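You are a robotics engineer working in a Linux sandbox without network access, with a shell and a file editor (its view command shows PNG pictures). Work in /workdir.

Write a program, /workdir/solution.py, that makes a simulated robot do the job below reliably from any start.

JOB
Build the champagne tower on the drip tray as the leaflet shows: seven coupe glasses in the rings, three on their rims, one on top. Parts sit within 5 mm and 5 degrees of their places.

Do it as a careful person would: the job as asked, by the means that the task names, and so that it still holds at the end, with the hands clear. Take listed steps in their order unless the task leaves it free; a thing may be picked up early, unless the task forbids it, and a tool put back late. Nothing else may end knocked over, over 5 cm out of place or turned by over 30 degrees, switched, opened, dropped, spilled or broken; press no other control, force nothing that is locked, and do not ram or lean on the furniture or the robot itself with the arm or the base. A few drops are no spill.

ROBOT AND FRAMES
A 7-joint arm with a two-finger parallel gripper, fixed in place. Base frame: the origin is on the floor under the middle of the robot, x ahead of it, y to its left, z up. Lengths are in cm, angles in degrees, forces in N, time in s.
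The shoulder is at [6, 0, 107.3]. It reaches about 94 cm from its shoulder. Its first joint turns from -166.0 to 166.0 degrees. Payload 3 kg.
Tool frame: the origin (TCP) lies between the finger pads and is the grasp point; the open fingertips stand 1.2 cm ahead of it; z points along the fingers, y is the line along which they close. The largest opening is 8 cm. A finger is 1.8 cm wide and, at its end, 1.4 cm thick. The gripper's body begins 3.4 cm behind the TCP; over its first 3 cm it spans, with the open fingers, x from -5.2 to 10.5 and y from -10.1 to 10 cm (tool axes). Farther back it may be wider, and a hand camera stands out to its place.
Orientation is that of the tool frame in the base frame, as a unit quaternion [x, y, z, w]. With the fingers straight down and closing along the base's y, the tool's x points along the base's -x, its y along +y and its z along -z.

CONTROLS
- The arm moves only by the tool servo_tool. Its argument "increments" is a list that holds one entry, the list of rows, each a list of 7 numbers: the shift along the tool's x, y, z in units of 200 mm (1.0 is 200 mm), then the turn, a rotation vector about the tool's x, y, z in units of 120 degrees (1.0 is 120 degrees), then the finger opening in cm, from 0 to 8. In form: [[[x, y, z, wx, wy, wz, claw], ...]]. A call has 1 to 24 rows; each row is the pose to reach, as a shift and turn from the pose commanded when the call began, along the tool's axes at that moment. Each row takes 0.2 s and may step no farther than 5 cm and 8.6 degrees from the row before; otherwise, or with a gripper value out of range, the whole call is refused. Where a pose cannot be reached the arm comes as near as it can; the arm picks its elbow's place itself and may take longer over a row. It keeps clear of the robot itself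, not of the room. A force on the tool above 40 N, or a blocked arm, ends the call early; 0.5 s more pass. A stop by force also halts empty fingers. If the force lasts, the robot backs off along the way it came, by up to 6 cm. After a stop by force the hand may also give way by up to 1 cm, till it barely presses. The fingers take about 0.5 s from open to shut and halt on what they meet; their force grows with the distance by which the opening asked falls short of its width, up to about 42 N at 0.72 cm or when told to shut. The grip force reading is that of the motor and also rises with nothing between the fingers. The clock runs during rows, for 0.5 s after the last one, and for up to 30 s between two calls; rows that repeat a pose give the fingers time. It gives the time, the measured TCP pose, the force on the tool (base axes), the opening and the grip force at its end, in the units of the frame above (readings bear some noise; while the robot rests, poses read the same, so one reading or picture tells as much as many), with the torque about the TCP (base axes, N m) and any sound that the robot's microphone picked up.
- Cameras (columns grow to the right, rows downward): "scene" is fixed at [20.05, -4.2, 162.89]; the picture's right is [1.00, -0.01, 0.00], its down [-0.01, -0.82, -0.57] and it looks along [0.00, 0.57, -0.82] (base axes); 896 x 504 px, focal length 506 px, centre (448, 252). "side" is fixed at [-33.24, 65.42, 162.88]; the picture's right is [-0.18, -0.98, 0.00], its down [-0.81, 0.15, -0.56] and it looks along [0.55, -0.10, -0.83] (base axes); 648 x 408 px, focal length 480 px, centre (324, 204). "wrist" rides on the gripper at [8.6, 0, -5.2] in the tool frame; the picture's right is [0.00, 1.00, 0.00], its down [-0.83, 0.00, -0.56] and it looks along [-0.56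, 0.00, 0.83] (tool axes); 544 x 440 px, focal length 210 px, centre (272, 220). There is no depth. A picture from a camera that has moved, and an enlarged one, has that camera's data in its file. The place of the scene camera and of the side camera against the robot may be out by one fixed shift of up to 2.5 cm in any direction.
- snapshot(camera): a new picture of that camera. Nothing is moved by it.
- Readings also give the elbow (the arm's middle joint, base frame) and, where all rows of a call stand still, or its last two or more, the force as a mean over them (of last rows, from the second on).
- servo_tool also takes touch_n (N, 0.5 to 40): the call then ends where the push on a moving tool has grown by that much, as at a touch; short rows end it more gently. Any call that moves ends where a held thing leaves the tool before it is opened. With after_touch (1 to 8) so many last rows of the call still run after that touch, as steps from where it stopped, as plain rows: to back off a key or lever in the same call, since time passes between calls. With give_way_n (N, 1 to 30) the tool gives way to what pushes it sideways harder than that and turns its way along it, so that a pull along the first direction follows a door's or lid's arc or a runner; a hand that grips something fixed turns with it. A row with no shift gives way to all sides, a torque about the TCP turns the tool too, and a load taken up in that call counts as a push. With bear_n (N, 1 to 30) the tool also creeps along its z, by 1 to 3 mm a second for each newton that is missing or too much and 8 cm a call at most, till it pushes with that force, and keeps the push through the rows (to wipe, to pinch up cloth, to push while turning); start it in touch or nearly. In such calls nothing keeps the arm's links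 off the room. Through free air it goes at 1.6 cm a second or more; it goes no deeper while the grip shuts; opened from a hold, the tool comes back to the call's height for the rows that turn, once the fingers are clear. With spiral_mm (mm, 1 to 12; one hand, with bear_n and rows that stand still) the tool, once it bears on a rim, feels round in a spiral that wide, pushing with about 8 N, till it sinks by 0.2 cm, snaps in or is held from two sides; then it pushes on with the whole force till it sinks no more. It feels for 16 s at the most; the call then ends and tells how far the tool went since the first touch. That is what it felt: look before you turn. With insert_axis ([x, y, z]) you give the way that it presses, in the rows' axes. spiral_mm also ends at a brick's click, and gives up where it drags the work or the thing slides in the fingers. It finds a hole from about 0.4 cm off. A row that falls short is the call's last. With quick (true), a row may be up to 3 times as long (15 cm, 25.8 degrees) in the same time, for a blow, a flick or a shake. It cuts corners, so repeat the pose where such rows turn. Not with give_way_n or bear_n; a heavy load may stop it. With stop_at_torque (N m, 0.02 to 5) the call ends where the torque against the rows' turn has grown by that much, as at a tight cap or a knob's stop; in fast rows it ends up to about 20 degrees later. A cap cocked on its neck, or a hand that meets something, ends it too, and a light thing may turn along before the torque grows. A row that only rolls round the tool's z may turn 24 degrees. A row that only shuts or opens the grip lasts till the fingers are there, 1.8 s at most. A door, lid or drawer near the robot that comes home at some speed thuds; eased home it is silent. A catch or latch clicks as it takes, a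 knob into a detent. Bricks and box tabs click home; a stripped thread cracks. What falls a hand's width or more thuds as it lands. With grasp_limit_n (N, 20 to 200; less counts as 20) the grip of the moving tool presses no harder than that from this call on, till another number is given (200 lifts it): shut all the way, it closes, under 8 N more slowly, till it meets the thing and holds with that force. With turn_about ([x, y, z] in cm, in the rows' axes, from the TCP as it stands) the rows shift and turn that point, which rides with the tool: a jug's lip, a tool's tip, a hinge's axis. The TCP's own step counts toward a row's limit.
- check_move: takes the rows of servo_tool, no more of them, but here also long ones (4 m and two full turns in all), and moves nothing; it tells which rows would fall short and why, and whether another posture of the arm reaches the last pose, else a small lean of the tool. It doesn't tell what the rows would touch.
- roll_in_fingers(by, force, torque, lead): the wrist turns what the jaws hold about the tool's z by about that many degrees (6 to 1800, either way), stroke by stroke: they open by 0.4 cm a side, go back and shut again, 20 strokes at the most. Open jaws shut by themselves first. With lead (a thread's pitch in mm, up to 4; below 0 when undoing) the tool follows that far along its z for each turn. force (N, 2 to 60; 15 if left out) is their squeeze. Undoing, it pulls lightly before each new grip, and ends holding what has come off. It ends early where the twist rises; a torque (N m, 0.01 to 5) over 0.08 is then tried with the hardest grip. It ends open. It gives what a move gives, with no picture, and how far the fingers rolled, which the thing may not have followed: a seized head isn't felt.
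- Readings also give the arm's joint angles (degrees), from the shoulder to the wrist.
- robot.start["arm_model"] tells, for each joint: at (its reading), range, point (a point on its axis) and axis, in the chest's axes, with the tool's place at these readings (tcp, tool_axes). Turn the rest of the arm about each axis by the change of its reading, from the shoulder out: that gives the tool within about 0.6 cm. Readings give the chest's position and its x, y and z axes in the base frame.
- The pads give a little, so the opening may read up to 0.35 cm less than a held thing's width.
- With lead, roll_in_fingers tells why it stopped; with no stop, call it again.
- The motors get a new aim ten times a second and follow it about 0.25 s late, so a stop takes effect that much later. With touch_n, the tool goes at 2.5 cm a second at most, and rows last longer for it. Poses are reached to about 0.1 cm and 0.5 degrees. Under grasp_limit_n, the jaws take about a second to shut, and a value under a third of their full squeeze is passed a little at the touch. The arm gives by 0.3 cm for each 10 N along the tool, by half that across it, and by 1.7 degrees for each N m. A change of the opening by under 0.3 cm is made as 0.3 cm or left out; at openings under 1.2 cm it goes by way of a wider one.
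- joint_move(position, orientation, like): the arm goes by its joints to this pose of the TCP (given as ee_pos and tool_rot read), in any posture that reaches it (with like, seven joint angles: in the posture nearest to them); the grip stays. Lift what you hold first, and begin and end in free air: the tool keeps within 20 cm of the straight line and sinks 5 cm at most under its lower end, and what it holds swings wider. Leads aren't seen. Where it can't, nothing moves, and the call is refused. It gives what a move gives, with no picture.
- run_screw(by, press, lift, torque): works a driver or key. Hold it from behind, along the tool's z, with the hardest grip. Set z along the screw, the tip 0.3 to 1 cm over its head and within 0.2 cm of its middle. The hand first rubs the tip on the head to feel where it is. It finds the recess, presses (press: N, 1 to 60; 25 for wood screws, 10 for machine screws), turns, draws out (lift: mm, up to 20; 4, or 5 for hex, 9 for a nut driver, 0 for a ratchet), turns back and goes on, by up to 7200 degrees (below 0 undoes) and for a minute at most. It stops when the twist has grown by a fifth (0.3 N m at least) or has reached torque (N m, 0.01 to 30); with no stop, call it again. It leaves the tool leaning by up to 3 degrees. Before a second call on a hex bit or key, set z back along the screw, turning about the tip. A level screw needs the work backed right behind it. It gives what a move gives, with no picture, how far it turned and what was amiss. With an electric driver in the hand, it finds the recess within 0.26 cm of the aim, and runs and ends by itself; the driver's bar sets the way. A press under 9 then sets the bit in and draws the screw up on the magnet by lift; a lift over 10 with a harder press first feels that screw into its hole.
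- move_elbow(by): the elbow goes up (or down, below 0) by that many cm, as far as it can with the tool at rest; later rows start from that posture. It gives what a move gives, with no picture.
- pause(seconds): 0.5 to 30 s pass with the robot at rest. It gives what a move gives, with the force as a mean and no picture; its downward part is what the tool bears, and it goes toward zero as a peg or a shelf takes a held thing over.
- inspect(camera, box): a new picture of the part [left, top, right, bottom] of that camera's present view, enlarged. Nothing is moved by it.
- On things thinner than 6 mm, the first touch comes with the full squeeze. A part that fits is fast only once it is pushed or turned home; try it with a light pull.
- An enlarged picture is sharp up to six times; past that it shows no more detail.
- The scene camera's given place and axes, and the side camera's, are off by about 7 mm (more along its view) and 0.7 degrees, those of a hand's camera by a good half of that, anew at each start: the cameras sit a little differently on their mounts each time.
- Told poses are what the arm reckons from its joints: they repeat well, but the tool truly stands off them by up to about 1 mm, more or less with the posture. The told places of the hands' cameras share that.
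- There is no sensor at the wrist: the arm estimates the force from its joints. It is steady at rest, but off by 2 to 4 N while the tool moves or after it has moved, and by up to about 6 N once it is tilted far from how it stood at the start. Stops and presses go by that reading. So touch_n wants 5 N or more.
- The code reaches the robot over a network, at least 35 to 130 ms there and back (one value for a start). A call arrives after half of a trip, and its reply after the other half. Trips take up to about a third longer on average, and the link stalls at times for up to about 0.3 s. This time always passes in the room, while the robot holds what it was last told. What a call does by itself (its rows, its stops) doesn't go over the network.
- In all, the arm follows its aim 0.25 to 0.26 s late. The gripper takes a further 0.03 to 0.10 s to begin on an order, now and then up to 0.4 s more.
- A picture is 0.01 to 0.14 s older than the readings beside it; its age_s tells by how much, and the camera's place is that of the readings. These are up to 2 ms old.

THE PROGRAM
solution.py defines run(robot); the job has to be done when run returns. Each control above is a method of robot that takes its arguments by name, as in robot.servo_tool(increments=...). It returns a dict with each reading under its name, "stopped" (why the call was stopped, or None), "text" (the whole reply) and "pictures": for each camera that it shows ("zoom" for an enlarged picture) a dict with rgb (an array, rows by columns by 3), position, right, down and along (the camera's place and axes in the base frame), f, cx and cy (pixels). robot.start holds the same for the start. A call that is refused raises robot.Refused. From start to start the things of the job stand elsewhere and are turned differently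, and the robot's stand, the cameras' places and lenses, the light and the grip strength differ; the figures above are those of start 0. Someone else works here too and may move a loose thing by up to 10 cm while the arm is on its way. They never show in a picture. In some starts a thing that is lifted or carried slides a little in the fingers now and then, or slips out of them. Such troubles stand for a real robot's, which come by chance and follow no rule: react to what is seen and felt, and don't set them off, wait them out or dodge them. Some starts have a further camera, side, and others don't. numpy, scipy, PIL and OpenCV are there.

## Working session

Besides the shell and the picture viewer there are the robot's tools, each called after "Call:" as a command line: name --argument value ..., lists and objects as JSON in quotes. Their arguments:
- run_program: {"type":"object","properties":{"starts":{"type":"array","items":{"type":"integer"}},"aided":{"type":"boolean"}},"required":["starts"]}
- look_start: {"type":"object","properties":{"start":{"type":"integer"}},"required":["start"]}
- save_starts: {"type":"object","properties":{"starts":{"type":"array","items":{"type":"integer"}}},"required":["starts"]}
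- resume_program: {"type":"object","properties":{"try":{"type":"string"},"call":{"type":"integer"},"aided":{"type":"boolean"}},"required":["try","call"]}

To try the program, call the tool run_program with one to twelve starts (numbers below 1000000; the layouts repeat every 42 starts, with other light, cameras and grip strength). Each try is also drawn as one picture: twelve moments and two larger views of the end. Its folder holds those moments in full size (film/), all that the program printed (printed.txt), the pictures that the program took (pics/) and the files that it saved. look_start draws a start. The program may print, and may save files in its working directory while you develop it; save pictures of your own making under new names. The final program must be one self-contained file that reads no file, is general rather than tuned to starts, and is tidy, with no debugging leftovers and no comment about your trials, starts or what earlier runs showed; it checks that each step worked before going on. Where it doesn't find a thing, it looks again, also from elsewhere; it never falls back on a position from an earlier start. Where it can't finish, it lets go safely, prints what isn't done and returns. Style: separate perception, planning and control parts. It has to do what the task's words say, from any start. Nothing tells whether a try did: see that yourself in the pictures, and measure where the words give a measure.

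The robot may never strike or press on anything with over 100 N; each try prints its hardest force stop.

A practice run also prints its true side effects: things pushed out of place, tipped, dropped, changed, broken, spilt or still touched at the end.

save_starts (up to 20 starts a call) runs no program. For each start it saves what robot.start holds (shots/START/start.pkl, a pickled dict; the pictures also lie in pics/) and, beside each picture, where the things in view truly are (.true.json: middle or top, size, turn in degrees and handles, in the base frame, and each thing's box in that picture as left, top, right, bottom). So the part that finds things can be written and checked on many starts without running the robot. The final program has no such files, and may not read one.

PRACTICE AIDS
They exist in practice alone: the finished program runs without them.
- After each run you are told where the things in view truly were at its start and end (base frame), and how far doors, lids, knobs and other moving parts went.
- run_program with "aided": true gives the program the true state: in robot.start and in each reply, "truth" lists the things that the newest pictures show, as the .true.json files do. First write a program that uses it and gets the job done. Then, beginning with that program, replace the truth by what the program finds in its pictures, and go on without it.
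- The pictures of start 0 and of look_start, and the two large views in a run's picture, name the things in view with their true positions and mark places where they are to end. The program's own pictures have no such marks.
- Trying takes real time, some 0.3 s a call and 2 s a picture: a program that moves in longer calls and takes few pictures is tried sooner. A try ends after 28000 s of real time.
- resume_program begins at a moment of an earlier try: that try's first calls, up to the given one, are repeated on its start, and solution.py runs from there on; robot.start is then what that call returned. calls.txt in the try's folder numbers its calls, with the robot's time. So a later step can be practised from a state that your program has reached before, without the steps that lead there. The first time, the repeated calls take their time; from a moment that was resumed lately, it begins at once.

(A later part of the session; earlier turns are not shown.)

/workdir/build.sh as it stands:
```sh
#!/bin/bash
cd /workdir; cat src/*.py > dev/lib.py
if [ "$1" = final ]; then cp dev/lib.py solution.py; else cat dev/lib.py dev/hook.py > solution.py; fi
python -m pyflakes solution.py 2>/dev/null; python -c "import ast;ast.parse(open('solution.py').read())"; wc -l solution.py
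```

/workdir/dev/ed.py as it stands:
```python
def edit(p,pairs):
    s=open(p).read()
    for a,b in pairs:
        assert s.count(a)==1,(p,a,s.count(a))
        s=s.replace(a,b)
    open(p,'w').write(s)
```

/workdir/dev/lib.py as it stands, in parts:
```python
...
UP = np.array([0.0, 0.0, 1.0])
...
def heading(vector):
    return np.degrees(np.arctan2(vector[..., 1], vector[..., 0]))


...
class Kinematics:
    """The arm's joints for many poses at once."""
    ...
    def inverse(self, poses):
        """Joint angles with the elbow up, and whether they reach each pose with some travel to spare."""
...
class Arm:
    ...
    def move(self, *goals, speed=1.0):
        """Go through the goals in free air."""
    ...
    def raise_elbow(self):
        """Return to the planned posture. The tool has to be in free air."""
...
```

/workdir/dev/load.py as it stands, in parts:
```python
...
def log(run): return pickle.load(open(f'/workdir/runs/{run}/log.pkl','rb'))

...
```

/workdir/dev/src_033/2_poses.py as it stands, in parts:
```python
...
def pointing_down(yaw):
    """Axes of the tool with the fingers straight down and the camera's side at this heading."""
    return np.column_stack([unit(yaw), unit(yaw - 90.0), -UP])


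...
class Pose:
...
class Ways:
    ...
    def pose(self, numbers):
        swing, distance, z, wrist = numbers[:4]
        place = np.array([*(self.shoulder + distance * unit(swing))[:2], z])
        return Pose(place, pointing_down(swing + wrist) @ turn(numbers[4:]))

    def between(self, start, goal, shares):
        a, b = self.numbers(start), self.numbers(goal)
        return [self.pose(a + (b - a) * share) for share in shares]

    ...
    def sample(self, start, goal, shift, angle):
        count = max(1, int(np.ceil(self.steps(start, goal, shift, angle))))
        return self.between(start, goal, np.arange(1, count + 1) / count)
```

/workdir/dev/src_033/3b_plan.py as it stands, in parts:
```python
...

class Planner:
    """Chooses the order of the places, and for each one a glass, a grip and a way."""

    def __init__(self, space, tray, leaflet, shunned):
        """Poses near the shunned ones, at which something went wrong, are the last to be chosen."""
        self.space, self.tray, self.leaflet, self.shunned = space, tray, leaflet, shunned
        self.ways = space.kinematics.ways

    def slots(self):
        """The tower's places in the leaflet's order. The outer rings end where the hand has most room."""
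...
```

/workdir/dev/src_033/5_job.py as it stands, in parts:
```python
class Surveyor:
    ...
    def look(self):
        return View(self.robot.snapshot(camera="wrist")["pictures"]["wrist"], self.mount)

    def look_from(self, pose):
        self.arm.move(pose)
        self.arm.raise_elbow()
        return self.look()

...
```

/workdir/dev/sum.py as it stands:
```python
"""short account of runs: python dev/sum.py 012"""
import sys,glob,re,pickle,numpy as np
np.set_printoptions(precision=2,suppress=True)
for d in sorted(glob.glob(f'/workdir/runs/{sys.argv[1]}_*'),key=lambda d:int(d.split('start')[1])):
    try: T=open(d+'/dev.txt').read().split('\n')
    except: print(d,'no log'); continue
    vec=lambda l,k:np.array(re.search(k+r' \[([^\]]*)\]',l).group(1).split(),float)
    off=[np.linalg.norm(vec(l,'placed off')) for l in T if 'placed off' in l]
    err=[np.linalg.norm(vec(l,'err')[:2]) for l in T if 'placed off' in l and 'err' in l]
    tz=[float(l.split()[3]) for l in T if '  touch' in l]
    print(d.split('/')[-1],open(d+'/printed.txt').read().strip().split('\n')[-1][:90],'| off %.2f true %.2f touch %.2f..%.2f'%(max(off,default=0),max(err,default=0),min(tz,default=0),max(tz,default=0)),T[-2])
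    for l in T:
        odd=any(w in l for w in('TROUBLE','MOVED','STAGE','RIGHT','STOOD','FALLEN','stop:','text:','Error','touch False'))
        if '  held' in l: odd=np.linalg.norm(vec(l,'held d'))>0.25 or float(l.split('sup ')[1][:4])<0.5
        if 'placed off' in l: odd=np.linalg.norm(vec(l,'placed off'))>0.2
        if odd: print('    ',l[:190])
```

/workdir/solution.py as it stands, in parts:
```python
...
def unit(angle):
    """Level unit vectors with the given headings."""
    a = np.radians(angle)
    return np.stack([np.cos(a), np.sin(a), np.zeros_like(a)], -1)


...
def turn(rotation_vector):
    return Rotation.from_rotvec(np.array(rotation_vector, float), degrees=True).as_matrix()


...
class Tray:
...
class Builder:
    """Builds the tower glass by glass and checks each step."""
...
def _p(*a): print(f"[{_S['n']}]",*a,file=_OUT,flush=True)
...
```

```bash
cd /workdir; cat src/1_perception.py
```

```text
# ---------------------------------------------------------------------------------------------
# Perception
# ---------------------------------------------------------------------------------------------

class View:
    """A picture with its camera. The mount is the camera's shift and turn from its told pose."""

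    def __init__(self, picture, mount=None):
        self.rgb = np.asarray(picture["rgb"], np.float32)
        self.told_place = np.array(picture["position"], float)
        self.told_axes = np.column_stack([picture["right"], picture["down"], picture["along"]])
        self.focal = float(picture["f"])
        self.middle = np.array([picture["cx"], picture["cy"]], float)
        self.size = np.array(self.rgb.shape[1::-1])
        self.remount(np.zeros(6) if mount is None else mount)

    def remount(self, mount):
        self.place = self.told_place + self.told_axes @ mount[:3]
        self.axes = self.told_axes @ turn(mount[3:])

    def project(self, points):
        """Pixels of points, and the pixels that one cm covers there (NaN behind the camera)."""
        local = (points - self.place) @ self.axes
        scale = self.focal / np.where(local[..., 2] > 1.0, local[..., 2], np.nan)
        return self.middle + local[..., :2] * scale[..., None], scale

    def sample(self, image, points, outside=0.0):
        """The image's values at a two-dimensional array of points."""
        pixels = np.nan_to_num(self.project(points)[0] - 0.5, nan=-9.0).astype(np.float32)
        return cv2.remap(image.astype(np.float32), np.clip(pixels, -9, 9999), None, cv2.INTER_LINEAR,
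                         borderValue=outside)

    def box(self, points, border):
        """The part of the picture that holds the points."""
        pixels = self.project(points)[0].reshape(-1, 2)
        low = np.clip(np.nanmin(pixels, 0) - border, 0, self.size - 32)
        high = np.clip(np.nanmax(pixels, 0) + border, low + 32, self.size)
        return [int(v) for v in (*low, *high)]

    @property
    def green(self):
        return self.rgb[..., 1]

    @property
    def gold(self):
        return self.rgb[..., 1] - self.rgb[..., 2]

    @cached_property
    def pale(self):
        return self.rgb.min(2)

    @property
    def pale_lines(self):
        return np.clip((thin_lines(self.pale, 7) - 10) / 30, 0, 1)

    @cached_property
    def gold_lines(self):
        return np.clip((thin_lines(cv2.GaussianBlur(self.gold, (0, 0), 0.6), 9) - 6) / 14, 0, 1)

    @cached_property
    def teal(self):
        red, green, blue = np.moveaxis(cv2.GaussianBlur(self.rgb, (0, 0), 1.0) + 8, 2, 0)
        return np.log((green + blue) / (2 * red))

    @property
    def copper(self):
        red, green, blue = np.moveaxis(cv2.GaussianBlur(self.rgb, (0, 0), 0.8), 2, 0)
        redness = (red - green) / (red + 20)
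        return (redness > 0.14) & (green - blue > -0.1 * (red - green)) & (green - blue < 0.9 * (red - green))


def plane(centre, half, step):
    """A level square grid of points."""
    ticks = step * np.arange(-round(half / step), round(half / step) + 1)
    x, y = np.meshgrid(ticks, ticks, indexing="ij")
    return centre + np.dstack([x, y, np.zeros_like(x)])


def band(inner, outer, step):
    """A kernel that averages over a ring-shaped band."""
    radius = np.linalg.norm(plane(np.zeros(3), outer + step, step), axis=2)
    kernel = np.clip(np.minimum(radius - inner, outer - radius) / step + 0.5, 0, 1)
    return (kernel / kernel.sum()).astype(np.float32)


def average(image, kernel):
    return cv2.filter2D(image, -1, kernel, borderType=cv2.BORDER_CONSTANT)


def thin_lines(image, width):
    return cv2.morphologyEx(np.ascontiguousarray(image), cv2.MORPH_TOPHAT,
                            cv2.getStructuringElement(cv2.MORPH_ELLIPSE, (width, width)))


class Trace:
    """Where a picture shows the lines that are expected near some curves."""

    def __init__(self, view, image, curves, reach, contrast):
        pixels, scale = view.project(curves)
        along = np.roll(pixels, -1, -2) - np.roll(pixels, 1, -2)
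        normal = np.stack([along[..., 1], -along[..., 0]], -1)
        normal /= np.linalg.norm(normal, axis=-1, keepdims=True) + 1e-9
        pixels, normal, scale = pixels.reshape(-1, 2), normal.reshape(-1, 2), scale.ravel()
        offsets = np.linspace(-reach, reach, 41)
        spots = pixels[:, None] + (normal * scale[:, None])[:, None] * offsets[:, None] - 0.5
        spots = np.nan_to_num(spots, nan=-9.0)
        profiles = ndimage.map_coordinates(image, [spots[..., 1], spots[..., 0]], order=1, cval=np.nan)
        self.in_view = ~np.isnan(profiles).any(1)
        profiles = np.nan_to_num(profiles)
        index = np.arange(len(offsets))
        peak = profiles[:, 5:-5].argmax(1)[:, None] + 5
        top = np.take_along_axis(profiles, peak, 1)
        base = np.maximum(np.where(index < peak, profiles, np.inf).min(1),
                          np.where(index > peak, profiles, np.inf).min(1))[:, None]
        excess = profiles - (base + 0.3 * (top - base))
        run = np.cumsum(excess <= 0, 1)
        weight = np.clip(excess, 0, 0.2 * np.abs(top - base)) * (run == np.take_along_axis(run, peak, 1))
        shift = weight @ offsets / (weight.sum(1) + 1e-9)
        self.view = view
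        self.found = self.in_view & ((top - base)[:, 0] > contrast)
        self.pixels = (pixels + normal * (shift * scale)[:, None])[self.found]
        self.normal = (normal / scale[:, None])[self.found]

    def errors(self, curves):
        """How far, in cm across the line of sight, the curves lie from what was found."""
        pixels = self.view.project(curves)[0].reshape(-1, 2)[self.found]
        return np.nan_to_num(((pixels - self.pixels) * self.normal).sum(1), nan=5.0)

    def support(self, curves, within=0.08, part=slice(None)):
        """The share of the curves, or of a part of their points, that the picture confirms."""
        confirmed = self.found.copy()
        confirmed[self.found] = np.abs(self.errors(curves)) < within
        return confirmed[part].mean()


def solve(errors, start, scale):
    return least_squares(errors, start, loss="cauchy", f_scale=scale, max_nfev=30).x


def ring_circles(tray):
    return np.array([circle(c + RING_TOP * UP, RING_RADIUS) for c in tray.rings()])


def spot_tray(view, around, half, heights):
    """A rough place of the tray from its copper wall: (score, centre on the table)."""
    step, copper, best = 0.5, view.copper, (0.0, None)
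    wall, outside, inside = band(11.2, 12.6, step), band(13.8, 15.5, step), band(0.0, 9.5, step)
    for height in heights:
        grid = plane(np.array([around[0], around[1], height + 0.7 * TRAY_HEIGHT]), half, step)
        seen = view.sample(copper, grid)
        score = (average(seen, wall) - average(seen, outside)) * (average(seen, inside) < 0.6)
        cell = np.unravel_index(score.argmax(), score.shape)
        if score[cell] > best[0]:
            best = (float(score[cell]), np.array([*grid[cell][:2], height]))
    return best


def match_rings(view, centre, heights):
    """The best match of the seven rings near a rough centre, sought along the line of sight."""
    step, best = 0.15, (-1.0, None)
    lines = np.clip(thin_lines(view.green, 7) / 40, 0, 1)
    yaws = np.arange(0.0, 60.0, 1.5)
    shifts = np.rint(RING_PITCH * unit(yaws[:, None] + 60.0 * np.arange(6))[..., :2] / step).astype(int)
    kernel = band(RING_RADIUS - 0.2, RING_RADIUS + 0.2, step)
    for height in heights:
        middle = view.place + (centre - view.place) * (height - view.place[2]) / (centre[2] - view.place[2])
        grid = plane(middle + RING_TOP * UP, 14.0, step)
        fit = average(view.sample(lines, grid), kernel)
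        low, high = len(grid) // 2 - 15, len(grid) // 2 + 16
        for yaw, ring_shifts in zip(yaws, shifts):
            score = fit[low:high, low:high] + sum(fit[low + i:high + i, low + j:high + j] for i, j in ring_shifts)
            i, j = np.unravel_index(score.argmax(), score.shape)
            if score[i, j] > best[0]:
                best = (score[i, j], Tray(grid[low + i, low + j] - RING_TOP * UP, yaw))
    return best[1]


def fit_tray(views, guesses, mount=None, free_height=True):
    """Refine the tray from a guess for each view and, if a mount is given, the camera's mount with it.

    Gives the tray, the mount and the share of the rings that the views confirm.
    """
    def unpack(values):
        if mount is not None:
            for view in views:
                view.remount(values[4:])
        return ring_circles(Tray(values[:3], values[3]))

    def errors(values):
        circles = unpack(values)
        pull = [0.05 * values[4:], [0.0 if free_height else 30 * (values[2] - first.centre[2])]]
        return np.concatenate([trace.errors(circles) for trace in traces] + pull)

    first = guesses[0]
    values = np.concatenate([first.centre, [first.yaw], [] if mount is None else mount])
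    expected = [ring_circles(Tray(guess.centre, first.yaw + wrap(guess.yaw - first.yaw, 60.0))) for guess in guesses]
    for reach, scale in ((0.8, 0.3), (0.6, 0.1), (0.45, 0.04)):
        traces = [Trace(view, view.green, circles, reach, 18) for view, circles in zip(views, expected)]
        values = solve(errors, values, scale)
        expected = [unpack(values)] * len(views)
    return Tray(values[:3], values[3]), values[4:], np.mean([trace.support(expected[0]) for trace in traces])


def find_tray(view, around, half, heights):
    """The tray in a picture of the hand camera, or None."""
    _, centre = spot_tray(view, around, half, heights)
    if centre is None:
        return None
    free_height = len(heights) > 1
    tray = match_rings(view, centre, centre[2] + (np.arange(-3.0, 3.1, 0.6) if free_height else np.zeros(1)))
    tray, _, support = fit_tray([view], [tray], free_height=free_height)
    return tray if support > 0.45 else None


def tray_in_place(view, tray):
    circles = ring_circles(tray)
    trace = Trace(view, view.green, circles, 0.45, 18)
    return trace.support(circles, 0.2) > 0.38 * trace.in_view.mean()


def gold_circle(glass):
    return circle(glass.foot + GOLD_HEIGHT * glass.axis, GOLD_RADIUS, glass.axis)


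def fit_standing(view, foot, reach=0.9):
    """Refine the place of a glass that stands upright at a known height: (foot, support)."""
    def rim(values):
        return gold_circle(Glass(np.append(values, foot[2])))

    values = np.array(foot[:2])
    for span, scale in ((reach, 0.2), (0.5, 0.05)):
        trace = Trace(view, view.gold, rim(values), span, 12)
        if trace.found.sum() < 10:
            return foot, 0.0
        values = solve(lambda v: trace.errors(rim(v)), values, scale)
    return np.append(values, foot[2]), trace.support(rim(values), 0.12)


def find_foot(view, glass):
    """The middle of the pale disc that shows near where the glass's foot is expected, or None."""
    step, half = 0.05, 16
    level = plane(FOOT_EDGE * UP, FOOT_RADIUS + 1.2, step)
    grid = glass.foot + level @ glass.axes.T
    image, corner = view.sample(view.green, grid), len(grid) // 2 - half

    def shade(radius, spoke):
        i, j = corner + np.rint(radius * spoke[:2] / step).astype(int)
        return image[i:i + 2 * half + 1, j:j + 2 * half + 1]

    rises = [np.min([shade(FOOT_RADIUS - inset, spoke) for inset in (0.08, 0.3, 0.55)], 0)
             - shade(FOOT_RADIUS + 0.08, spoke) for spoke in unit(np.arange(0.0, 360.0, 5.0))]
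    votes = ndimage.gaussian_filter(np.clip(np.array(rises) / 30, 0, 1).mean(0), 0.7)
    i, j = np.unravel_index(votes.argmax(), votes.shape)
    rival = np.where(np.hypot(*np.ogrid[-i:len(votes) - i, -j:len(votes) - j]) > 0.35 / step, votes, 0).max()
    return grid[corner + i, corner + j] if votes[i, j] > 1.3 * rival else None


def fit_glass(view, guess):
    """Place and tilt of a glass seen from close by, from its rim and its foot: (glass, support).

    The far third of the rim does not count for the support, since the palm may hide it.
    """
    def unpack(values):
        axis = turn([values[3], values[4], 0.0]) @ guess.axis
        return Glass(guess.top + values[:3] - GLASS_HEIGHT * axis, axis)

    def errors(values):
        glass = unpack(values)
        parts = [rim.errors(gold_circle(glass)), np.repeat(0.4 * values[:2], 20), 0.002 * values[3:]]
        if foot is not None:
            pixels, scale = view.project(np.array([glass.foot + FOOT_EDGE * glass.axis, foot]))
            parts.append(np.repeat(0.5 * (pixels[0] - pixels[1]) / scale[0], 60))
        return np.concatenate(parts)

    values, foot = np.zeros(5), None
    for scale in (0.15, 0.1, 0.05):
        rim = Trace(view, view.gold, gold_circle(unpack(values)), 0.5, 15)
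        if rim.found.sum() < 20:
            return guess, 0.0
        values = solve(errors, values, scale)
        foot = find_foot(view, unpack(values))
    points = gold_circle(unpack(values))
    near = np.argsort(np.linalg.norm(points - view.place, axis=1))[:2 * len(points) // 3]
    return unpack(values), rim.support(points, 0.1, near)


def see_glass(view, guess):
    """A glass that is about as guessed, seen from close by, or None."""
    if guess.fallen:
        glass, rim, stem = fit_lying([view], guess, 0.5)
        return guess if rim + stem > 0.7 and level_distance(glass.top, guess.top) < 0.5 else None
    foot, support = fit_standing(view, guess.foot)
    tilted, tilted_support = fit_glass(view, Glass(foot))
    if tilted.tilt > 1.5 and tilted_support > 0.45:
        return tilted
    return Glass(foot) if support > 0.45 else None


def follow_held(view, guess, hinge):
    """A held glass, which may have sunk in the fingers or swung about the hinge: (glass, support)."""
    fits = [fit_glass(view, guess)]
    if fits[0][1] < 0.6:
        axes = [turn(angle * hinge) @ guess.axis for angle in (0, 8, -8, 16, -16, 25, -25)]
        fits += [fit_glass(view, Glass(guess.top - drop * UP - GLASS_HEIGHT * axis, axis))
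                 for axis in axes for drop in np.arange(0.0, DEEPEST + 0.5, 0.5)]
    return max(fits, key=lambda fit: fit[1] + 0.1 * (fit is fits[0]))


def spot_glasses(views, centre, half):
    """Rough feet of glasses that stand level with the centre, from the gold rims in the views that show them best."""
    step, scores = 0.25, []
    grid = plane(centre, half, step)
    rim, inside = band(GOLD_RADIUS - 0.15, GOLD_RADIUS + 0.15, step), band(1.5, GOLD_RADIUS - 0.9, step)
    for view in views:
        seen = view.sample(view.gold_lines, grid + GOLD_HEIGHT * UP)
        scores.append(average(cv2.dilate(seen, np.ones((2, 2))), rim) - average(seen, inside))
    score = np.sort(scores, 0)[-3:].mean(0)
    peaks = (score > 0.4) & (score == ndimage.maximum_filter(score, 21))
    return grid[peaks][np.argsort(-score[peaks])]


def find_glasses(views, tray, around, half, support):
    """The feet of the upright glasses on the table whose rims the best views confirm with this support."""
    feet, guesses = [], spot_glasses(views, np.array([*around[:2], tray.centre[2]]), half)
    for guess in guesses[off_tray(guesses, tray)][:20]:
        fits = sorted((fit_standing(view, guess, 0.6) for view in views), key=lambda fit: -fit[1])[:3]
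        if np.mean([fit[1] for fit in fits]) > support and all(level_distance(guess, foot) > 6 for foot in feet):
            feet.append(np.median([fit[0] for fit in fits], 0))
    return feet


def see_standing(views, tray, spot):
    """The glass that stands on the table at about this spot, or None."""
    return next((Glass(foot) for foot in find_glasses(views, tray, spot, 8.0, 0.4)
                 if level_distance(foot, spot) < GLASS_RADIUS), None)


def spot_fallen(views, tray, feet, colour):
    """Rough glasses that lie with the edge of the foot on the table, the likeliest first.

    The stem of such a glass shows as a short pale line. Stem and bowl hide the table from all views,
    and the room round them is seen free, except over the tray.
    """
    step, border = 0.4, 20
    grid = plane(tray.centre, 60.0, step)
    size, over_tray = len(grid), level_distance(grid, tray.centre) < TRAY_RADIUS + 0.5

    def volume(images, best):
        layers = (np.sort([view.sample(image, grid + z * UP) for view, image in zip(views, images)], 0)[-best:].mean(0)
                  for z in step * np.arange(32))
        return np.pad(list(layers), [(0, 0), (border, border), (border, border)])

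    def share(values, glass, sizes, count=6):
        cells = np.rint(glass.hoops(sizes, count) / step).astype(int) + [border, border, 0]
        cells = cells[cells[:, 2] > 1]
        return sum(values[k, i:i + size, j:j + size] for i, j, k in cells) / len(cells)

    def score(glass):
        stem = share(pale, glass, [(height, 0.0) for height in np.linspace(*STEM, 8)], 1)
        stem -= share(pale, glass, [(-1.5, 0.0), (-1.5, 1.2), (1.5, 1.2), (3.0, 1.2)], 4)
        body = share(around, glass, [(-1.2, 1.0), (2.0, 1.9), (3.6, 2.2), (7.8, 4.6), (10.0, 2.0)])
        body -= 1.5 * share(free, glass, [(1.0, 0.2), (3.0, 0.2), (6.3, 1.9), (8.0, 3.0)])
        return (stem + body) * (level_distance(grid + glass.foot + glass.axis, tray.centre) > TRAY_RADIUS + 0.5)

    pale, free = volume([view.pale_lines for view in views], 10), volume([bare_table(v, colour) for v in views], 2)
    for foot in feet:
        free[:, np.pad(level_distance(grid, foot) < FOOT_RADIUS, border)] = 1.0
    around = np.where(np.pad(over_tray, border), 0.7, free)
    shapes = [lying(np.zeros(3), yaw, tilt)
              for tilt in LYING_TILT - 6.0 * np.arange(8) for yaw in np.arange(0.0, 360.0, 7.5)]
    scores = np.array([score(shape) for shape in shapes])
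    top, best = scores.max(0), scores.argmax(0)
    peaks = (top == ndimage.maximum_filter(top, 25)) & (top > 1.25)
    order = np.argsort(-top[peaks])
    return [Glass(centre + shapes[index].foot, shapes[index].axis)
            for centre, index in zip(grid[peaks][order], best[peaks][order])]


def stem_line(glass):
    return glass.foot + np.linspace(*STEM, 30)[:, None] * glass.axis


def fit_lying(views, guess, trust=0.05):
    """Place and tilt of a fallen glass from its rim and its stem: (glass, support of the rim, support of the stem)."""
    def unpack(values):
        axis = turn(values[3:]) @ guess.axis
        return Glass(guess.top + values[:3] - GLASS_HEIGHT * axis, axis)

    def errors(values):
        rim, stem = gold_circle(unpack(values)), stem_line(unpack(values))
        return np.concatenate([trace.errors(rim) for trace in rims] + [trace.errors(stem) for trace in stems]
                              + [trust * values[:3], 0.1 * trust * values[3:]])

    values = np.zeros(6)
    for reach, scale in ((0.8, 0.2), (0.6, 0.1), (0.5, 0.05)):
        rims = [Trace(view, view.gold, gold_circle(unpack(values)), reach, 12) for view in views]
        stems = [Trace(view, view.pale, stem_line(unpack(values)), reach + 0.4, 25) for view in views]
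        values = solve(errors, values, scale)
    glass = unpack(values)
    return (glass, np.mean([trace.support(gold_circle(glass), 0.12) for trace in rims]),
            max(trace.support(stem_line(glass), 0.12) for trace in stems))


def see_fallen(views, tray, rough):
    """A fallen glass near a rough one, from enlarged views, or None."""
    guesses = [Glass(rough.foot + shift * rough.axis, turn(swing * UP) @ rough.axis)
               for shift in (0.0, -0.6, -1.2, 0.6) for swing in (0.0, -8.0, 8.0)]
    glass, rim, stem = max((fit_lying(views, guess) for guess in guesses), key=lambda fit: fit[1] + 0.5 * fit[2])
    lowest = circle(glass.foot, FOOT_RADIUS, glass.axis)[:, 2].min() - tray.centre[2]
    return glass if glass.fallen and rim > 0.25 and stem > 0.5 and -0.7 < lowest < TRAY_HEIGHT else None


def table_colour(views, tray):
    """The bluish green of the table top: of all that is about as coloured as the top beside the tray."""
    around = np.array([circle(tray.centre, TRAY_RADIUS + gap) for gap in (2.0, 3.0, 4.0)])
    rough = np.nanpercentile([view.sample(view.teal, around, np.nan) for view in views], 60)
    return float(np.median(np.concatenate([view.teal[np.abs(view.teal - rough - 0.07) < 0.1] for view in views])))


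def bare_table(view, colour):
    return cv2.erode(((np.abs(view.teal - colour) < 0.065) & (view.green < 225)).astype(np.uint8), np.ones((3, 3)))


def find_leaflet(views, tray, colour):
    """The leaflet near the tray: a patch of table that no picture shows bare, with paper over it."""
    step, best = 0.5, (0.45, None)
    grid = plane(tray.centre, 55.0, step)
    bare = np.max([view.sample(bare_table(view, colour), grid) for view in views], 0)
    along, back = np.meshgrid(np.arange(-40, 40.1, step), np.arange(TRAY_RADIUS - 3, 40, step), indexing="ij")
    width, margin, depth = round(LEAFLET_WIDTH / step), 4, 12
    for yaw in np.arange(0.0, 360.0, 1.0):
        cells = (along[..., None] * unit(yaw - 90.0) + back[..., None] * unit(yaw) + 55.0) / step
        sums = cv2.integral(ndimage.map_coordinates(bare, [cells[..., 0], cells[..., 1]], order=1))

        def mean(left, right, near, far):
            i, j = np.ogrid[margin:len(sums) - width - margin, margin:sums.shape[1] - depth]
            to_far, to_near = (sums[i + right, j + end] - sums[i + left, j + end] for end in (far, near))
            return (to_far - to_near) / (right - left) / (far - near)

        sides = mean(-margin, 0, 0, depth) + mean(width, width + margin, 0, depth)
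        score = 0.6 * mean(0, width, -margin, 0) + 0.2 * sides - 2 * mean(0, width, 0, depth)
        i, j = np.unravel_index(score.argmax(), score.shape)
        if score[i, j] > best[0]:
            edge = (along[i + margin, 0] + LEAFLET_WIDTH / 2) * unit(yaw - 90.0) + back[0, j + margin] * unit(yaw)
            best = (score[i, j], Leaflet(tray.centre + edge, yaw))
    return best[1]


def table_edges(bare, leaflet):
    """The straight edges of the table from its bare points: (direction to the wall, near depth, far depth)."""
    ticks, best = np.arange(-70.0, 40.1, 0.25), (0.0, None)
    for normal in unit(leaflet.yaw + np.arange(-10.0, 10.1, 0.5)):
        counts = np.histogram((bare - leaflet.edge) @ normal, ticks)[0].astype(float)
        rise = ndimage.gaussian_filter1d(counts, 4.0, order=1)
        if rise.max() > best[0]:
            far = np.where(np.abs(ticks[1:] - LEAFLET_DEPTH - 6.0) < 6.0, rise, np.inf).argmin()
            best = (rise.max(), (normal, *(leaflet.edge @ normal + ticks[[rise.argmax(), far]])))
    return best[1]


def map_room(views, tray, leaflet, feet, colour):
    """Which 1 cm cells over the table are taken by things other than glasses.

    A cell is free once a picture shows the bare table behind it. Of the other cells those count
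    that stand on a patch which is never seen bare, or join one and hide the table from several views.
    The wall begins at the table's far edge, and room is left for what hangs on it.
    """
    grid, levels = plane(tray.centre, ROOM_HALF, 1.0), np.arange(5.0, TALLEST + 0.5)
    masks = [bare_table(view, colour) for view in views]
    fingers = ndimage.binary_dilation(~np.any(masks, 0), iterations=9)
    masks = [np.where(fingers, 0.5, mask) for mask in masks]
    bare = ndimage.binary_opening(np.max([view.sample(mask, grid) for view, mask in zip(views, masks)], 0) > 0.9)
    normal, near, far = table_edges(grid[bare], leaflet)
    bare &= (grid @ normal > near) & (grid @ normal < far)
    free, hiding = np.zeros((2, *bare.shape, len(levels)), int)
    for view, mask in zip(views, masks):
        height = view.place[2] - tray.centre[2]
        for index, level in enumerate(levels[levels < height - 1]):
            seen = view.sample(mask, grid + level * UP, np.nan)
            behind = view.place + (grid - view.place) * height / (height - level) - grid[0, 0]
            bare_behind = ndimage.map_coordinates(bare, [behind[..., 0], behind[..., 1]], order=0)
            free[..., index] += seen > 0.9
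            hiding[..., index] += (seen < 0.1) & bare_behind
    along, back = np.abs((grid - leaflet.edge) @ unit(leaflet.yaw - 90.0)), (grid - leaflet.edge) @ unit(leaflet.yaw)
    known = (along < LEAFLET_WIDTH / 2 + 3) & (back > -3) & (back < LEAFLET_DEPTH)
    known |= (level_distance(grid, tray.centre) < TRAY_RADIUS + 2) | (grid @ normal < near + 1.0)
    for foot in feet:
        known |= level_distance(grid, foot) < GLASS_RADIUS + 1.2
    standing = (free == 0) & ndimage.binary_opening(~bare & ~known)[..., None]
    solid = ndimage.binary_propagation(standing, mask=standing | (free == 0) & (hiding >= 3) & ~known[..., None])
    paper = np.clip((back + 0.5) * LEAFLET_SLOPE, 0, LEAFLET_HEIGHT) * (along < LEAFLET_WIDTH / 2 + 0.5)
    heights = np.maximum(np.where(solid, levels + 0.5, 0.0).max(2), paper * (back < LEAFLET_DEPTH))
    heights = np.maximum(heights, TRAY_HEIGHT * (level_distance(grid, tray.centre) < TRAY_RADIUS))
    z = np.arange(ROOM_HEIGHT)
    return (z <= heights[..., None]) | ((grid @ normal)[..., None] > far - HANGING_DEPTH * (z > HANGING_ABOVE))


def agreed_foot(views, guess, votes):
    """The foot of a glass near the guess if so many views agree on it, else None."""
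    feet = [foot for foot, support in (fit_standing(view, guess) for view in views) if support > 0.4]
    agreeing = [foot for foot in feet if level_distance(foot, np.median(feet, 0)) < 0.3]
    return np.mean(agreeing, 0) if len(agreeing) >= votes else None


def find_stacked(views, tray):
    """The feet of the glasses in the tower that show clearly, wherever they stand in their tier."""
    guesses = np.vstack([spot_glasses(views, tray.centre + (TRAY_FLOOR + tier * GLASS_HEIGHT) * UP, TRAY_RADIUS + 3.0)
                         for tier in range(3)])
    feet = [agreed_foot(views, guess, 2) for guess in guesses[~off_tray(guesses, tray)]]
    return [foot for foot in feet if foot is not None]


def follow_glasses(view, feet, foot, tray):
    """The feet once more, after a look at one of them. Glasses near it that have been moved get their new places."""
    moved = [seen for seen in find_glasses([view], tray, foot, 24.0, 0.55)
             if all(level_distance(seen, other) > 1.0 for other in feet)]
    if moved and fit_standing(view, foot, 0.6)[1] < 0.35:
        feet = without(feet, foot)
    for seen in moved:
        feet = without(feet, seen) + [seen]
    return feet
```

```bash
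cd /workdir; python - <<'E'
import sys; sys.path.insert(0,'dev')
from ed import edit
edit('src/2_poses.py',[('''    def between(self, start, goal, shares):''','''    def within(self, pose, distance):
        """The pose, drawn in towards the shoulder if it lies farther out than this."""
        numbers = self.numbers(pose)
        numbers[1] = min(numbers[1], distance)
        return self.pose(numbers)

    def between(self, start, goal, shares):''')])
edit('src/3b_plan.py',[('''class Planner:
''','''def high_route(kinematics, start, goal):
    """The corners of a way high over the table. A turn that would stretch the arm is made nearer to the robot."""
    ways = kinematics.ways
    detours = ([ways.within(start, distance), ways.within(goal, distance), goal] for distance in (60.0, 52.0, 44.0))
    for route in ([goal], *detours):
        poses = [pose for leg in zip([start, *route], route) for pose in ways.sample(*leg, 6.0, 12.0)]
        if kinematics.inverse(poses)[1].all():
            return route
    return [goal]


class Planner:
''')])
edit('src/5_job.py',[('''        self.arm.move(pose)
        self.arm.raise_elbow()
        return self.look()''','''        self.arm.move(*high_route(self.arm.kinematics, self.arm.aim, pose))
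        self.arm.raise_elbow()
        return self.look()''')])
E
./build.sh
cat > dev/t_high.py <<'E'
import sys,glob; sys.path.insert(0,'/workdir/dev')
from lib import *
from load import log
np.set_printoptions(precision=1,suppress=True,linewidth=200)
def P(r): return Pose(np.array(r['ee_pos']),Rotation.from_quat(r['tool_rot']).as_matrix())
L=log('034_start47'); K=Kinematics(L['start']); R={n:r for n,a,k,r in L['log']}
s=P(R[223]); pt=np.array([33.,61.3,74.])
g=Pose(pt+38*UP,pointing_down(heading(pt-K.shoulder)+110))
print([K.ways.numbers(p) for p in high_route(K,s,g)])
# how often between successive looks of plain runs
for d in sorted(glob.glob('/workdir/runs/033_*')):
    L=log(d.split('/')[-1]); K=Kinematics(L['start']); prev=None; n_=0; out=[]
    last=None
    for n,a,k,r in L['log']:
        if 'ee_pos' in r: last=r
        if a in('snapshot','inspect') and last is not None and last['ee_pos'][2]>105:
            if prev is not None and n-pn<8:
                rt=high_route(K,P(prev),P(last)); n_+=1
                if len(rt)>1: out.append((n,K.ways.numbers(P(prev))[:4],K.ways.numbers(P(last))[:4],K.ways.numbers(rt[0])[1]))
            prev=last; pn=n
    print(d,n_,out)
E
python dev/t_high.py
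```

```text
1814 solution.py
[array([ 66.3,  60. , 112.2, 288.8,   0.1,  65. ,  -0. ]), array([ 66.2,  60. , 112. , 110. ,   0. ,   0. ,   0. ]), array([ 66.2,  67. , 112. , 110. ,   0. ,   0. ,   0. ])]
/workdir/runs/033_start3 38 []
/workdir/runs/033_start32 38 []
/workdir/runs/033_start49 38 []
/workdir/runs/033_start62 39 []
/workdir/runs/033_start64 37 []
/workdir/runs/033_start81 61 []
```

```bash
cd /workdir; cat > dev/exp_shift.py <<'E'

# ======== experiment: falsify the program's belief about the tray ========
_step3=Builder.step; _shifted=set()
def _st3(s):
    index=len(s.built)
    if index in SHIFTS and index not in _shifted and not s.fallen:
        _shifted.add(index); old=s.tray; d=SHIFTS[index]*unit(_rng.uniform(0,360)); spin=_rng.uniform(-12,12)
        s.tray=Tray(old.centre+d,old.yaw+spin); f=lambda p:s.tray.centre+turn(spin*UP)@(p-old.centre)
        s.slots=[f(p) for p in s.slots]; s.built={i:f(p) for i,p in s.built.items()}; _p('STAGE SHIFT',d,spin)
    return _step3(s)
Builder.step=_st3
E
./build.sh && (echo "SEED=1; FULL=True; TIPS=(2,7,8); SHIFTS={0:6.0,4:3.0}"; cat dev/exp_tip.py dev/exp_shift.py) >> solution.py; python -m pyflakes solution.py
```

```text
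1814 solution.py
python3.13: No module named pyflakes
```

Call:
run_program --starts '[47,55]' --aided true

```text
start 47: the program ran to its end; ended at 842 s after 662 calls; force stops 0; side effects: none; picture: runs/035_start47/film.png
truly, at the start (base frame, cm): drip tray middle [39.6, 41.7, 74.9], turned -45.0 degrees; coupe glass middle [18.9, 50.4, 78.4], turned -46.0 degrees; coupe glass middle [52.6, 28.1, 78.4], turned -46.0 degrees; coupe glass middle [8.1, 46.4, 78.4], turned 70.0 degrees; coupe glass middle [44.5, 22.3, 78.4], turned -46.0 degrees; coupe glass middle [33.6, 61.3, 78.4], turned -51.0 degrees; coupe glass middle [58.8, 36.2, 78.4], turned -45.0 degrees; coupe glass middle [26.7, 26.7, 78.4], turned -145.0 degrees; coupe glass middle [50.2, 10.1, 78.4], turned -70.0 degrees; coupe glass middle [18.0, 73.9, 78.4], turned -12.0 degrees; coupe glass middle [71.3, 43.4, 78.4], turned -100.0 degrees; coupe glass middle [18.2, 35.9, 78.4], turned -45.0 degrees; tower leaflet middle [52.6, 66.9, 87.3], turned -50.0 degrees; truffle pack middle [10.6, 64.3, 74.9], turned 41.0 degrees; round balloon middle [64.2, 13.5, 85.2], turned -43.0 degrees
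truly, at the end (base frame, cm): drip tray middle [39.6, 41.7, 74.9], turned -45.0 degrees; coupe glass middle [18.9, 50.4, 78.4], turned -46.0 degrees; coupe glass middle [52.6, 28.1, 78.4], turned -46.0 degrees; coupe glass middle [8.1, 46.4, 78.4], turned 70.0 degrees; coupe glass middle [44.5, 22.3, 78.4], turned -46.0 degrees; coupe glass middle [12.8, 75.8, 78.6], turned -83.0 degrees; coupe glass middle [45.1, 36.3, 78.9], turned -35.0 degrees; coupe glass middle [26.7, 26.7, 78.4], turned -145.0 degrees; coupe glass middle [50.2, 10.1, 78.4], turned -70.0 degrees; coupe glass middle [39.7, 41.8, 78.9], turned -17.0 degrees; coupe glass middle [71.2, 46.8, 78.4], turned -92.0 degrees; coupe glass middle [18.2, 35.9, 78.4], turned -45.0 degrees; round balloon middle [64.2, 13.5, 85.2], turned -43.0 degrees; star balloon middle [77.2, 17.8, 88.6], turned -50.0 degrees; heart balloon middle [64.6, -1.0, 84.5], turned -57.0 degrees
truly, parts that move: pink favor box inner wall turns from 90 (shut) to 0 (open) degrees: -0 at the start, -0 to -0 on the way, -0 at the end; pink favor box right front ear turns from 90 (shut) to 0 (open) degrees: -0 at the start, -0 to -0 on the way, 0 at the end; pink favor box front wall turns from 90 (shut) to 0 (open) degrees: -0 at the start, -0 to -0 on the way, 0 at the end; pink favor box wall top turns from 90 (shut) to 0 (open) degrees: -0 at the start, -0 to -0 on the way, -0 at the end; pink favor box left front ear turns from 90 (shut) to 0 (open) degrees: -0 at the start, -0 to -0 on the way, -0 at the end
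Looking round again: the tray is not where it was.
Looking round again: the glass is not where it was put.
Looking round again: there is no clear way to the glass.
Looking round again: there is no clear way to the glass.
Looking round again: there is no clear way to the glass.
Looking round again: there is no clear way to the glass.
Not done: there is no clear way to the glass; 2 of 11 glasses stand in the tower.

start 55: the program ran to its end; ended at 1799 s after 1173 calls; force stops 0; side effects: none; picture: runs/035_start55/film.png
truly, at the start (base frame, cm): drip tray middle [32.5, 48.8, 74.9], turned -45.0 degrees; coupe glass middle [15.3, 64.2, 78.4], turned -52.0 degrees; coupe glass middle [46.9, 29.1, 78.4], turned -161.0 degrees; coupe glass middle [12.7, 53.0, 78.4], turned -45.0 degrees; coupe glass middle [23.1, 31.0, 78.4], turned 87.0 degrees; coupe glass middle [26.0, 68.5, 78.4], turned -56.0 degrees; coupe glass middle [50.2, 40.6, 78.4], turned -47.0 degrees; coupe glass middle [-2.5, 59.4, 78.4], turned -9.0 degrees; coupe glass middle [36.0, 23.3, 78.4], turned -49.0 degrees; coupe glass middle [18.3, 81.0, 78.4], turned -142.0 degrees; coupe glass middle [59.6, 33.3, 78.4], turned -20.0 degrees; coupe glass middle [13.4, 42.2, 78.4], turned -52.0 degrees; round balloon middle [57.2, 20.6, 85.2], turned -43.0 degrees
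truly, at the end (base frame, cm): drip tray middle [32.5, 48.8, 74.9], turned -45.0 degrees; coupe glass middle [31.4, 52.9, 87.7], turned -111.0 degrees; coupe glass middle [32.6, 48.7, 96.5], turned -136.0 degrees; coupe glass middle [25.2, 46.8, 78.9], turned -60.0 degrees; coupe glass middle [36.8, 47.5, 87.7], turned 83.0 degrees; coupe glass middle [27.1, 54.1, 78.9], turned -60.0 degrees; coupe glass middle [29.4, 45.6, 87.7], turned -23.0 degrees; coupe glass middle [39.9, 50.7, 78.9], turned -44.0 degrees; coupe glass middle [34.5, 56.1, 78.9], turned -24.0 degrees; coupe glass middle [32.6, 48.7, 78.9], turned -97.0 degrees; coupe glass middle [37.9, 43.3, 78.9], turned 69.0 degrees; coupe glass middle [30.6, 41.3, 78.9], turned -74.0 degrees; tower leaflet middle [55.9, 62.7, 87.3], turned -43.0 degrees
truly, parts that move: pink favor box inner wall turns from 90 (shut) to 0 (open) degrees: -0 at the start, -0 to -0 on the way, -0 at the end; pink favor box wall top turns from 90 (shut) to 0 (open) degrees: -0 at the start, -0 to -0 on the way, -0 at the end; pink favor box right front ear turns from 90 (shut) to 0 (open) degrees: -0 at the start, -0 to -0 on the way, -0 at the end; pink favor box front wall turns from 90 (shut) to 0 (open) degrees: -0 at the start, -0 to -0 on the way, -0 at the end; pink favor box left front ear turns from 90 (shut) to 0 (open) degrees: -0 at the start, -0 to -0 on the way, -0 at the end
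Looking round again: the tray is not where it was.
Looking round again: the fingers met something above the glass.
Looking round again: the fingers met something above the glass.
Looking round again: the fingers met something above the glass.
Looking round again: the tray is not where it was.
The tower stands.
```

```bash
cd /workdir; python dev/sum.py 035; sed -n '1,200p' runs/035_start47/dev.txt | cut -c1-220 | tail -50
```

```text
035_start47 Not done: there is no clear way to the glass; 2 of 11 glasses stand in the tower. | off 3.38 true 3.40 touch -0.11..0.01 [662] real 665 s
     [68] STAGE SHIFT [-5.98 -0.45  0.  ] 10.811128711822448
     [79] TROUBLE in place the tray is not where it was
     [81]   held d [ 0.32 -2.34 -0.45] tilt 15.0 sup 0.62 err [ 0.13 -1.05 -0.6 ] tilt 0 w 6.9
     [84]   held d [-0.19 -1.37  0.33] tilt 9.1 sup 0.88 err [ 0.02 -1.67 -0.61] tilt 15 w 6.9
     [90]   placed off [-0.04  3.38  0.04] 1.6 target err [ 0.07 -3.4   0.08] tilt 0
     [294] FALLEN rough [27.22 61.74 77.78] err [-0.18 -0.16  0.48] tilt 85 -> tilt 84.8 err [0.1  0.03 0.01] tilt 85 sup 76/100 74/100 76/100 76/100 74/100 75/100 76/100 71/100 76/100 76/100 75/
     [294] PLAN 2 RIGHT up roll 18 Grip(side=0, lean=65, depth=0.8, flex=28.0) [31.88 61.73 76.92] r67 -> [17.98 73.9  74.08] psi [107.  80.] ease [0.15 0.89]
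     [330] TROUBLE in set_down the glass is not where it was put
     [396] PLAN 2 STAGE Grip(side=0, lean=44, depth=0.8, flex=-90.0) [71.17 46.77 74.08] r80 -> [58.8  36.24 74.08] psi [ 80. 126.] ease [0.09 0.41]
     [396] TROUBLE in approach there is no clear way to the glass
     [462] PLAN 2 STAGE Grip(side=0, lean=44, depth=0.8, flex=-90.0) [71.19 46.78 74.08] r80 -> [58.8  36.24 74.08] psi [ 80. 126.] ease [0.09 0.41]
     [462] TROUBLE in approach there is no clear way to the glass
     [528] PLAN 2 STAGE Grip(side=0, lean=44, depth=0.8, flex=-90.0) [71.2  46.8  74.08] r80 -> [58.8  36.24 74.08] psi [ 80. 126.] ease [0.09 0.41]
     [528] TROUBLE in approach there is no clear way to the glass
     [594] PLAN 2 STAGE Grip(side=0, lean=44, depth=0.8, flex=-90.0) [71.19 46.78 74.08] r80 -> [58.8  36.24 74.08] psi [ 80. 126.] ease [0.09 0.41]
     [594] TROUBLE in approach there is no clear way to the glass
     [660] PLAN 2 STAGE Grip(side=0, lean=44, depth=0.8, flex=-90.0) [71.19 46.78 74.08] r80 -> [58.8  36.24 74.08] psi [ 80. 126.] ease [0.09 0.41]
     [660] TROUBLE in approach there is no clear way to the glass
035_start55 The tower stands. | off 0.14 true 0.12 touch -0.15..-0.05 [1173] real 1494 s
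     [68] STAGE SHIFT [-5.98 -0.45  0.  ] 10.811128711822448
     [79] TROUBLE in place the tray is not where it was
     [205]   touch False -0.13 [-0.6, -1.9, 4.5]
     [299] FALLEN rough [ 8.58 64.76 77.82] err [-0.52 -0.14  0.52] tilt 85 -> tilt 85.5 err [ 0.06 -0.04  0.01] tilt 85 sup 73/100 75/100 73/100 73/100 75/100 73/100 73/100 73/100 74/100 73/100 
     [299] PLAN 2 RIGHT lay roll 18 Grip(side=0, lean=-85.0, depth=0.8, flex=-90.0) [13.54 64.63 76.96] r65 -> [15.43 59.83 77.02] psi [268. 188.] ease [0.17 0.23]
     [308] TROUBLE in pick the fingers met something above the glass
     [386] FALLEN rough [ 8.58 64.76 77.82] err [-0.52 -0.14  0.52] tilt 85 -> tilt 85.5 err [ 0.06 -0.05 -0.09] tilt 85 sup 73/100 72/100 73/100 72/100 72/100 74/100 73/100 71/100 73/100 72/100 
     [386] PLAN 2 RIGHT lay roll 18 Grip(side=0, lean=85.0, depth=0.8, flex=-90.0) [13.54 64.63 76.86] r65 -> [15.43 59.83 77.02] psi [ 88. 368.] ease [0.12 0.23]
     [396] TROUBLE in pick the fingers met something above the glass
     [475] FALLEN rough [ 8.98 64.76 77.82] err [-0.12 -0.14  0.52] tilt 85 -> tilt 85.1 err [ 0.03 -0.05  0.01] tilt 85 sup 75/100 76/100 74/100 74/100 76/100 75/100 27/100 72/100 29/100 75/100 
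     [475] PLAN 2 RIGHT lay roll 18 Grip(side=0, lean=-85.0, depth=0.8, flex=-90.0) [13.51 64.62 76.94] r65 -> [15.43 59.83 77.02] psi [268. 188.] ease [0.18 0.23]
     [484] TROUBLE in pick the fingers met something above the glass
     [562] FALLEN rough [ 8.58 64.76 77.82] err [-0.52 -0.14  0.52] tilt 85 -> tilt 85.6 err [ 0.05 -0.04  0.04] tilt 85 sup 76/100 76/100 76/100 76/100 76/100 76/100 76/100 76/100 77/100 75/100 
     [582] PLAN 3 RIGHT up roll 12 Grip(side=0, lean=-45, depth=0.8, flex=28.0) [13.53 64.63 77.  ] r65 -> [-2.43 59.41 74.11] psi [261. 272.] ease [0.11 0.83]
     [624]   STOOD [-0.11 -0.02  0.  ] tilt 0 err [-0.04 -0.01  0.11] tilt 0
     [642]   touch False -0.11 [-0.9, -1.3, 3.9]
     [650] STAGE SHIFT [ 2.85 -0.95  0.  ] -4.516045151748349
     [661] TROUBLE in place the tray is not where it was
     [767]   touch False -0.15 [0.3, -0.1, 5.0]
     [909] FALLEN rough [ 3.79 61.53 77.4 ] err [-0.01  0.03  0.1 ] tilt 85 -> tilt 85.1 err [ 0.01 -0.04 -0.02] tilt 85 sup 75/100 75/100 75/100 28/97 75/100 75/100 9/93 31/97 28/97 75/100 75/10
     [909] PLAN 7 RIGHT up roll 1 Grip(side=0, lean=-35, depth=0.8, flex=28.0) [-0.41 60.27 76.9 ] r61 -> [-2.52 59.35 74.11] psi [107. 262.] ease [0.31 0.94]
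     [949]   STOOD [-0.06 -0.15  0.  ] tilt 0 err [ 0.02 -0.    0.11] tilt 0
     [1054] FALLEN rough [ 2.59 62.33 77.4 ] err [-0.01 -0.17  0.1 ] tilt 85 -> tilt 84.9 err [-0.01 -0.1   0.02] tilt 85 sup 71/100 71/100 71/100 32/100 52/100 43/100 12/93 34/100 37/100 71/100 
     [1054] PLAN 8 RIGHT up roll 2 Grip(side=0, lean=-35, depth=0.8, flex=28.0) [-1.14 60.11 76.93] r61 -> [-2.58 59.2  74.11] psi [120. 262.] ease [0.3  0.94]
     [1093]   STOOD [ 0.02 -0.16  0.  ] tilt 0 err [ 0.04 -0.06  0.11] tilt 0
[314]   crept [2.85 0.45] [58.4, 60.7, 14.0, 69.8, 57.5, 70.8, 55.3] err [ 2.93 -1.07  3.7 ] tilt 30
[319] move_elbow [57.0, 51.8, 15.2, 73.8, 56.5, 72.8, 60.4]
[320]   crept [2.95 0.41] [56.3, 47.0, 15.9, 74.3, 56.1, 74.8, 64.4] err [ 5.95 -2.14 20.29] tilt 5
[330] TROUBLE in set_down the glass is not where it was put
[342] TOWER [0, 1] astray [] tray [np.True_, np.True_, np.True_]
[342]    sup 0:75/90/87 1:47/100/82 2:0/15/0 3:0/0/12 4:15/0/13 5:22/0/0 6:0/27/15 7:0/0/13 8:15/0/0 9:0/12/0 10:13/0/12
[342]    off [0.05 0.04]
[351] joint_move [89.7, 24.8, 3.1, 89.4, -13.7, 32.3, -160.4]
[376] joint_move [35.9, -49.9, -0.4, 136.9, -8.8, 59.0, -164.6]
[386] joint_move [2.6, -57.0, -1.3, 140.0, -11.6, 63.5, -162.3]
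[396] tray [39.62 41.74 74.08] 15.1 mount [-0.26  0.45 -0.28 -0.03  0.16  0.25] leaflet [45.44 60.33 74.08] 40.0 9 loose 2 built
[396] PLAN 2 STAGE Grip(side=0, lean=44, depth=0.8, flex=-90.0) [71.17 46.77 74.08] r80 -> [58.8  36.24 74.08] psi [ 80. 126.] ease [0.09 0.41]
[396] TROUBLE in approach there is no clear way to the glass
[408] TOWER [0, 1] astray [] tray [np.True_, np.True_, np.True_]
[408]    sup 0:78/85/90 1:43/100/82 2:0/0/0 3:0/0/15 4:22/0/13 5:20/0/0 6:0/18/17 7:0/0/8 8:15/0/0 9:13/13/0 10:0/0/10
[408]    off [0.05 0.04]
[414] joint_move [71.7, 17.5, 3.4, 100.5, -14.1, 28.0, -159.6]
[442] joint_move [36.9, -49.7, -0.9, 136.6, -9.6, 59.4, -164.3]
[452] joint_move [2.4, -57.3, -1.5, 140.4, -11.0, 63.0, -162.7]
[462] tray [39.62 41.74 74.08] 15.1 mount [-0.26  0.45 -0.28 -0.03  0.16  0.25] leaflet [45.44 60.33 74.08] 40.0 9 loose 2 built
[462] PLAN 2 STAGE Grip(side=0, lean=44, depth=0.8, flex=-90.0) [71.19 46.78 74.08] r80 -> [58.8  36.24 74.08] psi [ 80. 126.] ease [0.09 0.41]
[462] TROUBLE in approach there is no clear way to the glass
[474] TOWER [0, 1] astray [] tray [np.True_, np.True_, np.True_]
[474]    sup 0:72/85/85 1:43/98/83 2:0/0/0 3:0/0/0 4:18/0/12 5:20/0/0 6:0/12/18 7:0/0/0 8:13/0/0 9:0/28/0 10:12/0/10
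[474]    off [0.05 0.04]
[480] joint_move [72.0, 17.4, 3.2, 100.5, -14.1, 28.1, -159.5]
[508] joint_move [36.1, -49.8, -0.4, 136.8, -9.3, 59.2, -164.4]
[518] joint_move [2.3, -57.0, -1.3, 140.0, -10.9, 63.4, -162.9]
[528] tray [39.62 41.74 74.08] 15.1 mount [-0.26  0.45 -0.28 -0.03  0.16  0.25] leaflet [45.44 60.33 74.08] 40.0 9 loose 2 built
[528] PLAN 2 STAGE Grip(side=0, lean=44, depth=0.8, flex=-90.0) [71.2  46.8  74.08] r80 -> [58.8  36.24 74.08] psi [ 80. 126.] ease [0.09 0.41]
[528] TROUBLE in approach there is no clear way to the glass
[540] TOWER [0, 1] astray [] tray [np.True_, np.True_, np.True_]
[540]    sup 0:82/88/85 1:43/98/87 2:0/0/0 3:0/0/0 4:18/0/12 5:22/0/0 6:0/17/15 7:0/0/0 8:13/0/0 9:0/17/0 10:13/0/8
[540]    off [0.05 0.04]
[546] joint_move [71.7, 17.4, 3.4, 100.6, -14.4, 28.1, -159.4]
[574] joint_move [36.1, -49.9, -0.4, 137.0, -9.2, 58.9, -164.3]
[584] joint_move [2.3, -57.1, -1.4, 140.1, -10.8, 63.4, -163.1]
[594] tray [39.62 41.74 74.08] 15.1 mount [-0.26  0.45 -0.28 -0.03  0.16  0.25] leaflet [45.44 60.33 74.08] 40.0 9 loose 2 built
[594] PLAN 2 STAGE Grip(side=0, lean=44, depth=0.8, flex=-90.0) [71.19 46.78 74.08] r80 -> [58.8  36.24 74.08] psi [ 80. 126.] ease [0.09 0.41]
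[594] TROUBLE in approach there is no clear way to the glass
[606] TOWER [0, 1] astray [] tray [np.True_, np.True_, np.True_]
[606]    sup 0:78/87/88 1:43/100/83 2:0/0/0 3:0/0/12 4:18/0/12 5:23/0/0 6:0/23/17 7:0/0/0 8:15/0/0 9:15/25/0 10:13/12/12
[606]    off [0.05 0.04]
[612] joint_move [71.7, 17.4, 3.4, 100.6, -14.6, 27.9, -159.0]
[640] joint_move [36.7, -49.7, -0.8, 136.7, -9.7, 59.4, -164.3]
[650] joint_move [2.2, -57.2, -1.4, 140.2, -10.6, 63.3, -163.2]
[660] tray [39.62 41.74 74.08] 15.1 mount [-0.26  0.45 -0.28 -0.03  0.16  0.25] leaflet [45.44 60.33 74.08] 40.0 9 loose 2 built
[660] PLAN 2 STAGE Grip(side=0, lean=44, depth=0.8, flex=-90.0) [71.19 46.78 74.08] r80 -> [58.8  36.24 74.08] psi [ 80. 126.] ease [0.09 0.41]
[660] TROUBLE in approach there is no clear way to the glass
[662] real 665 s
```

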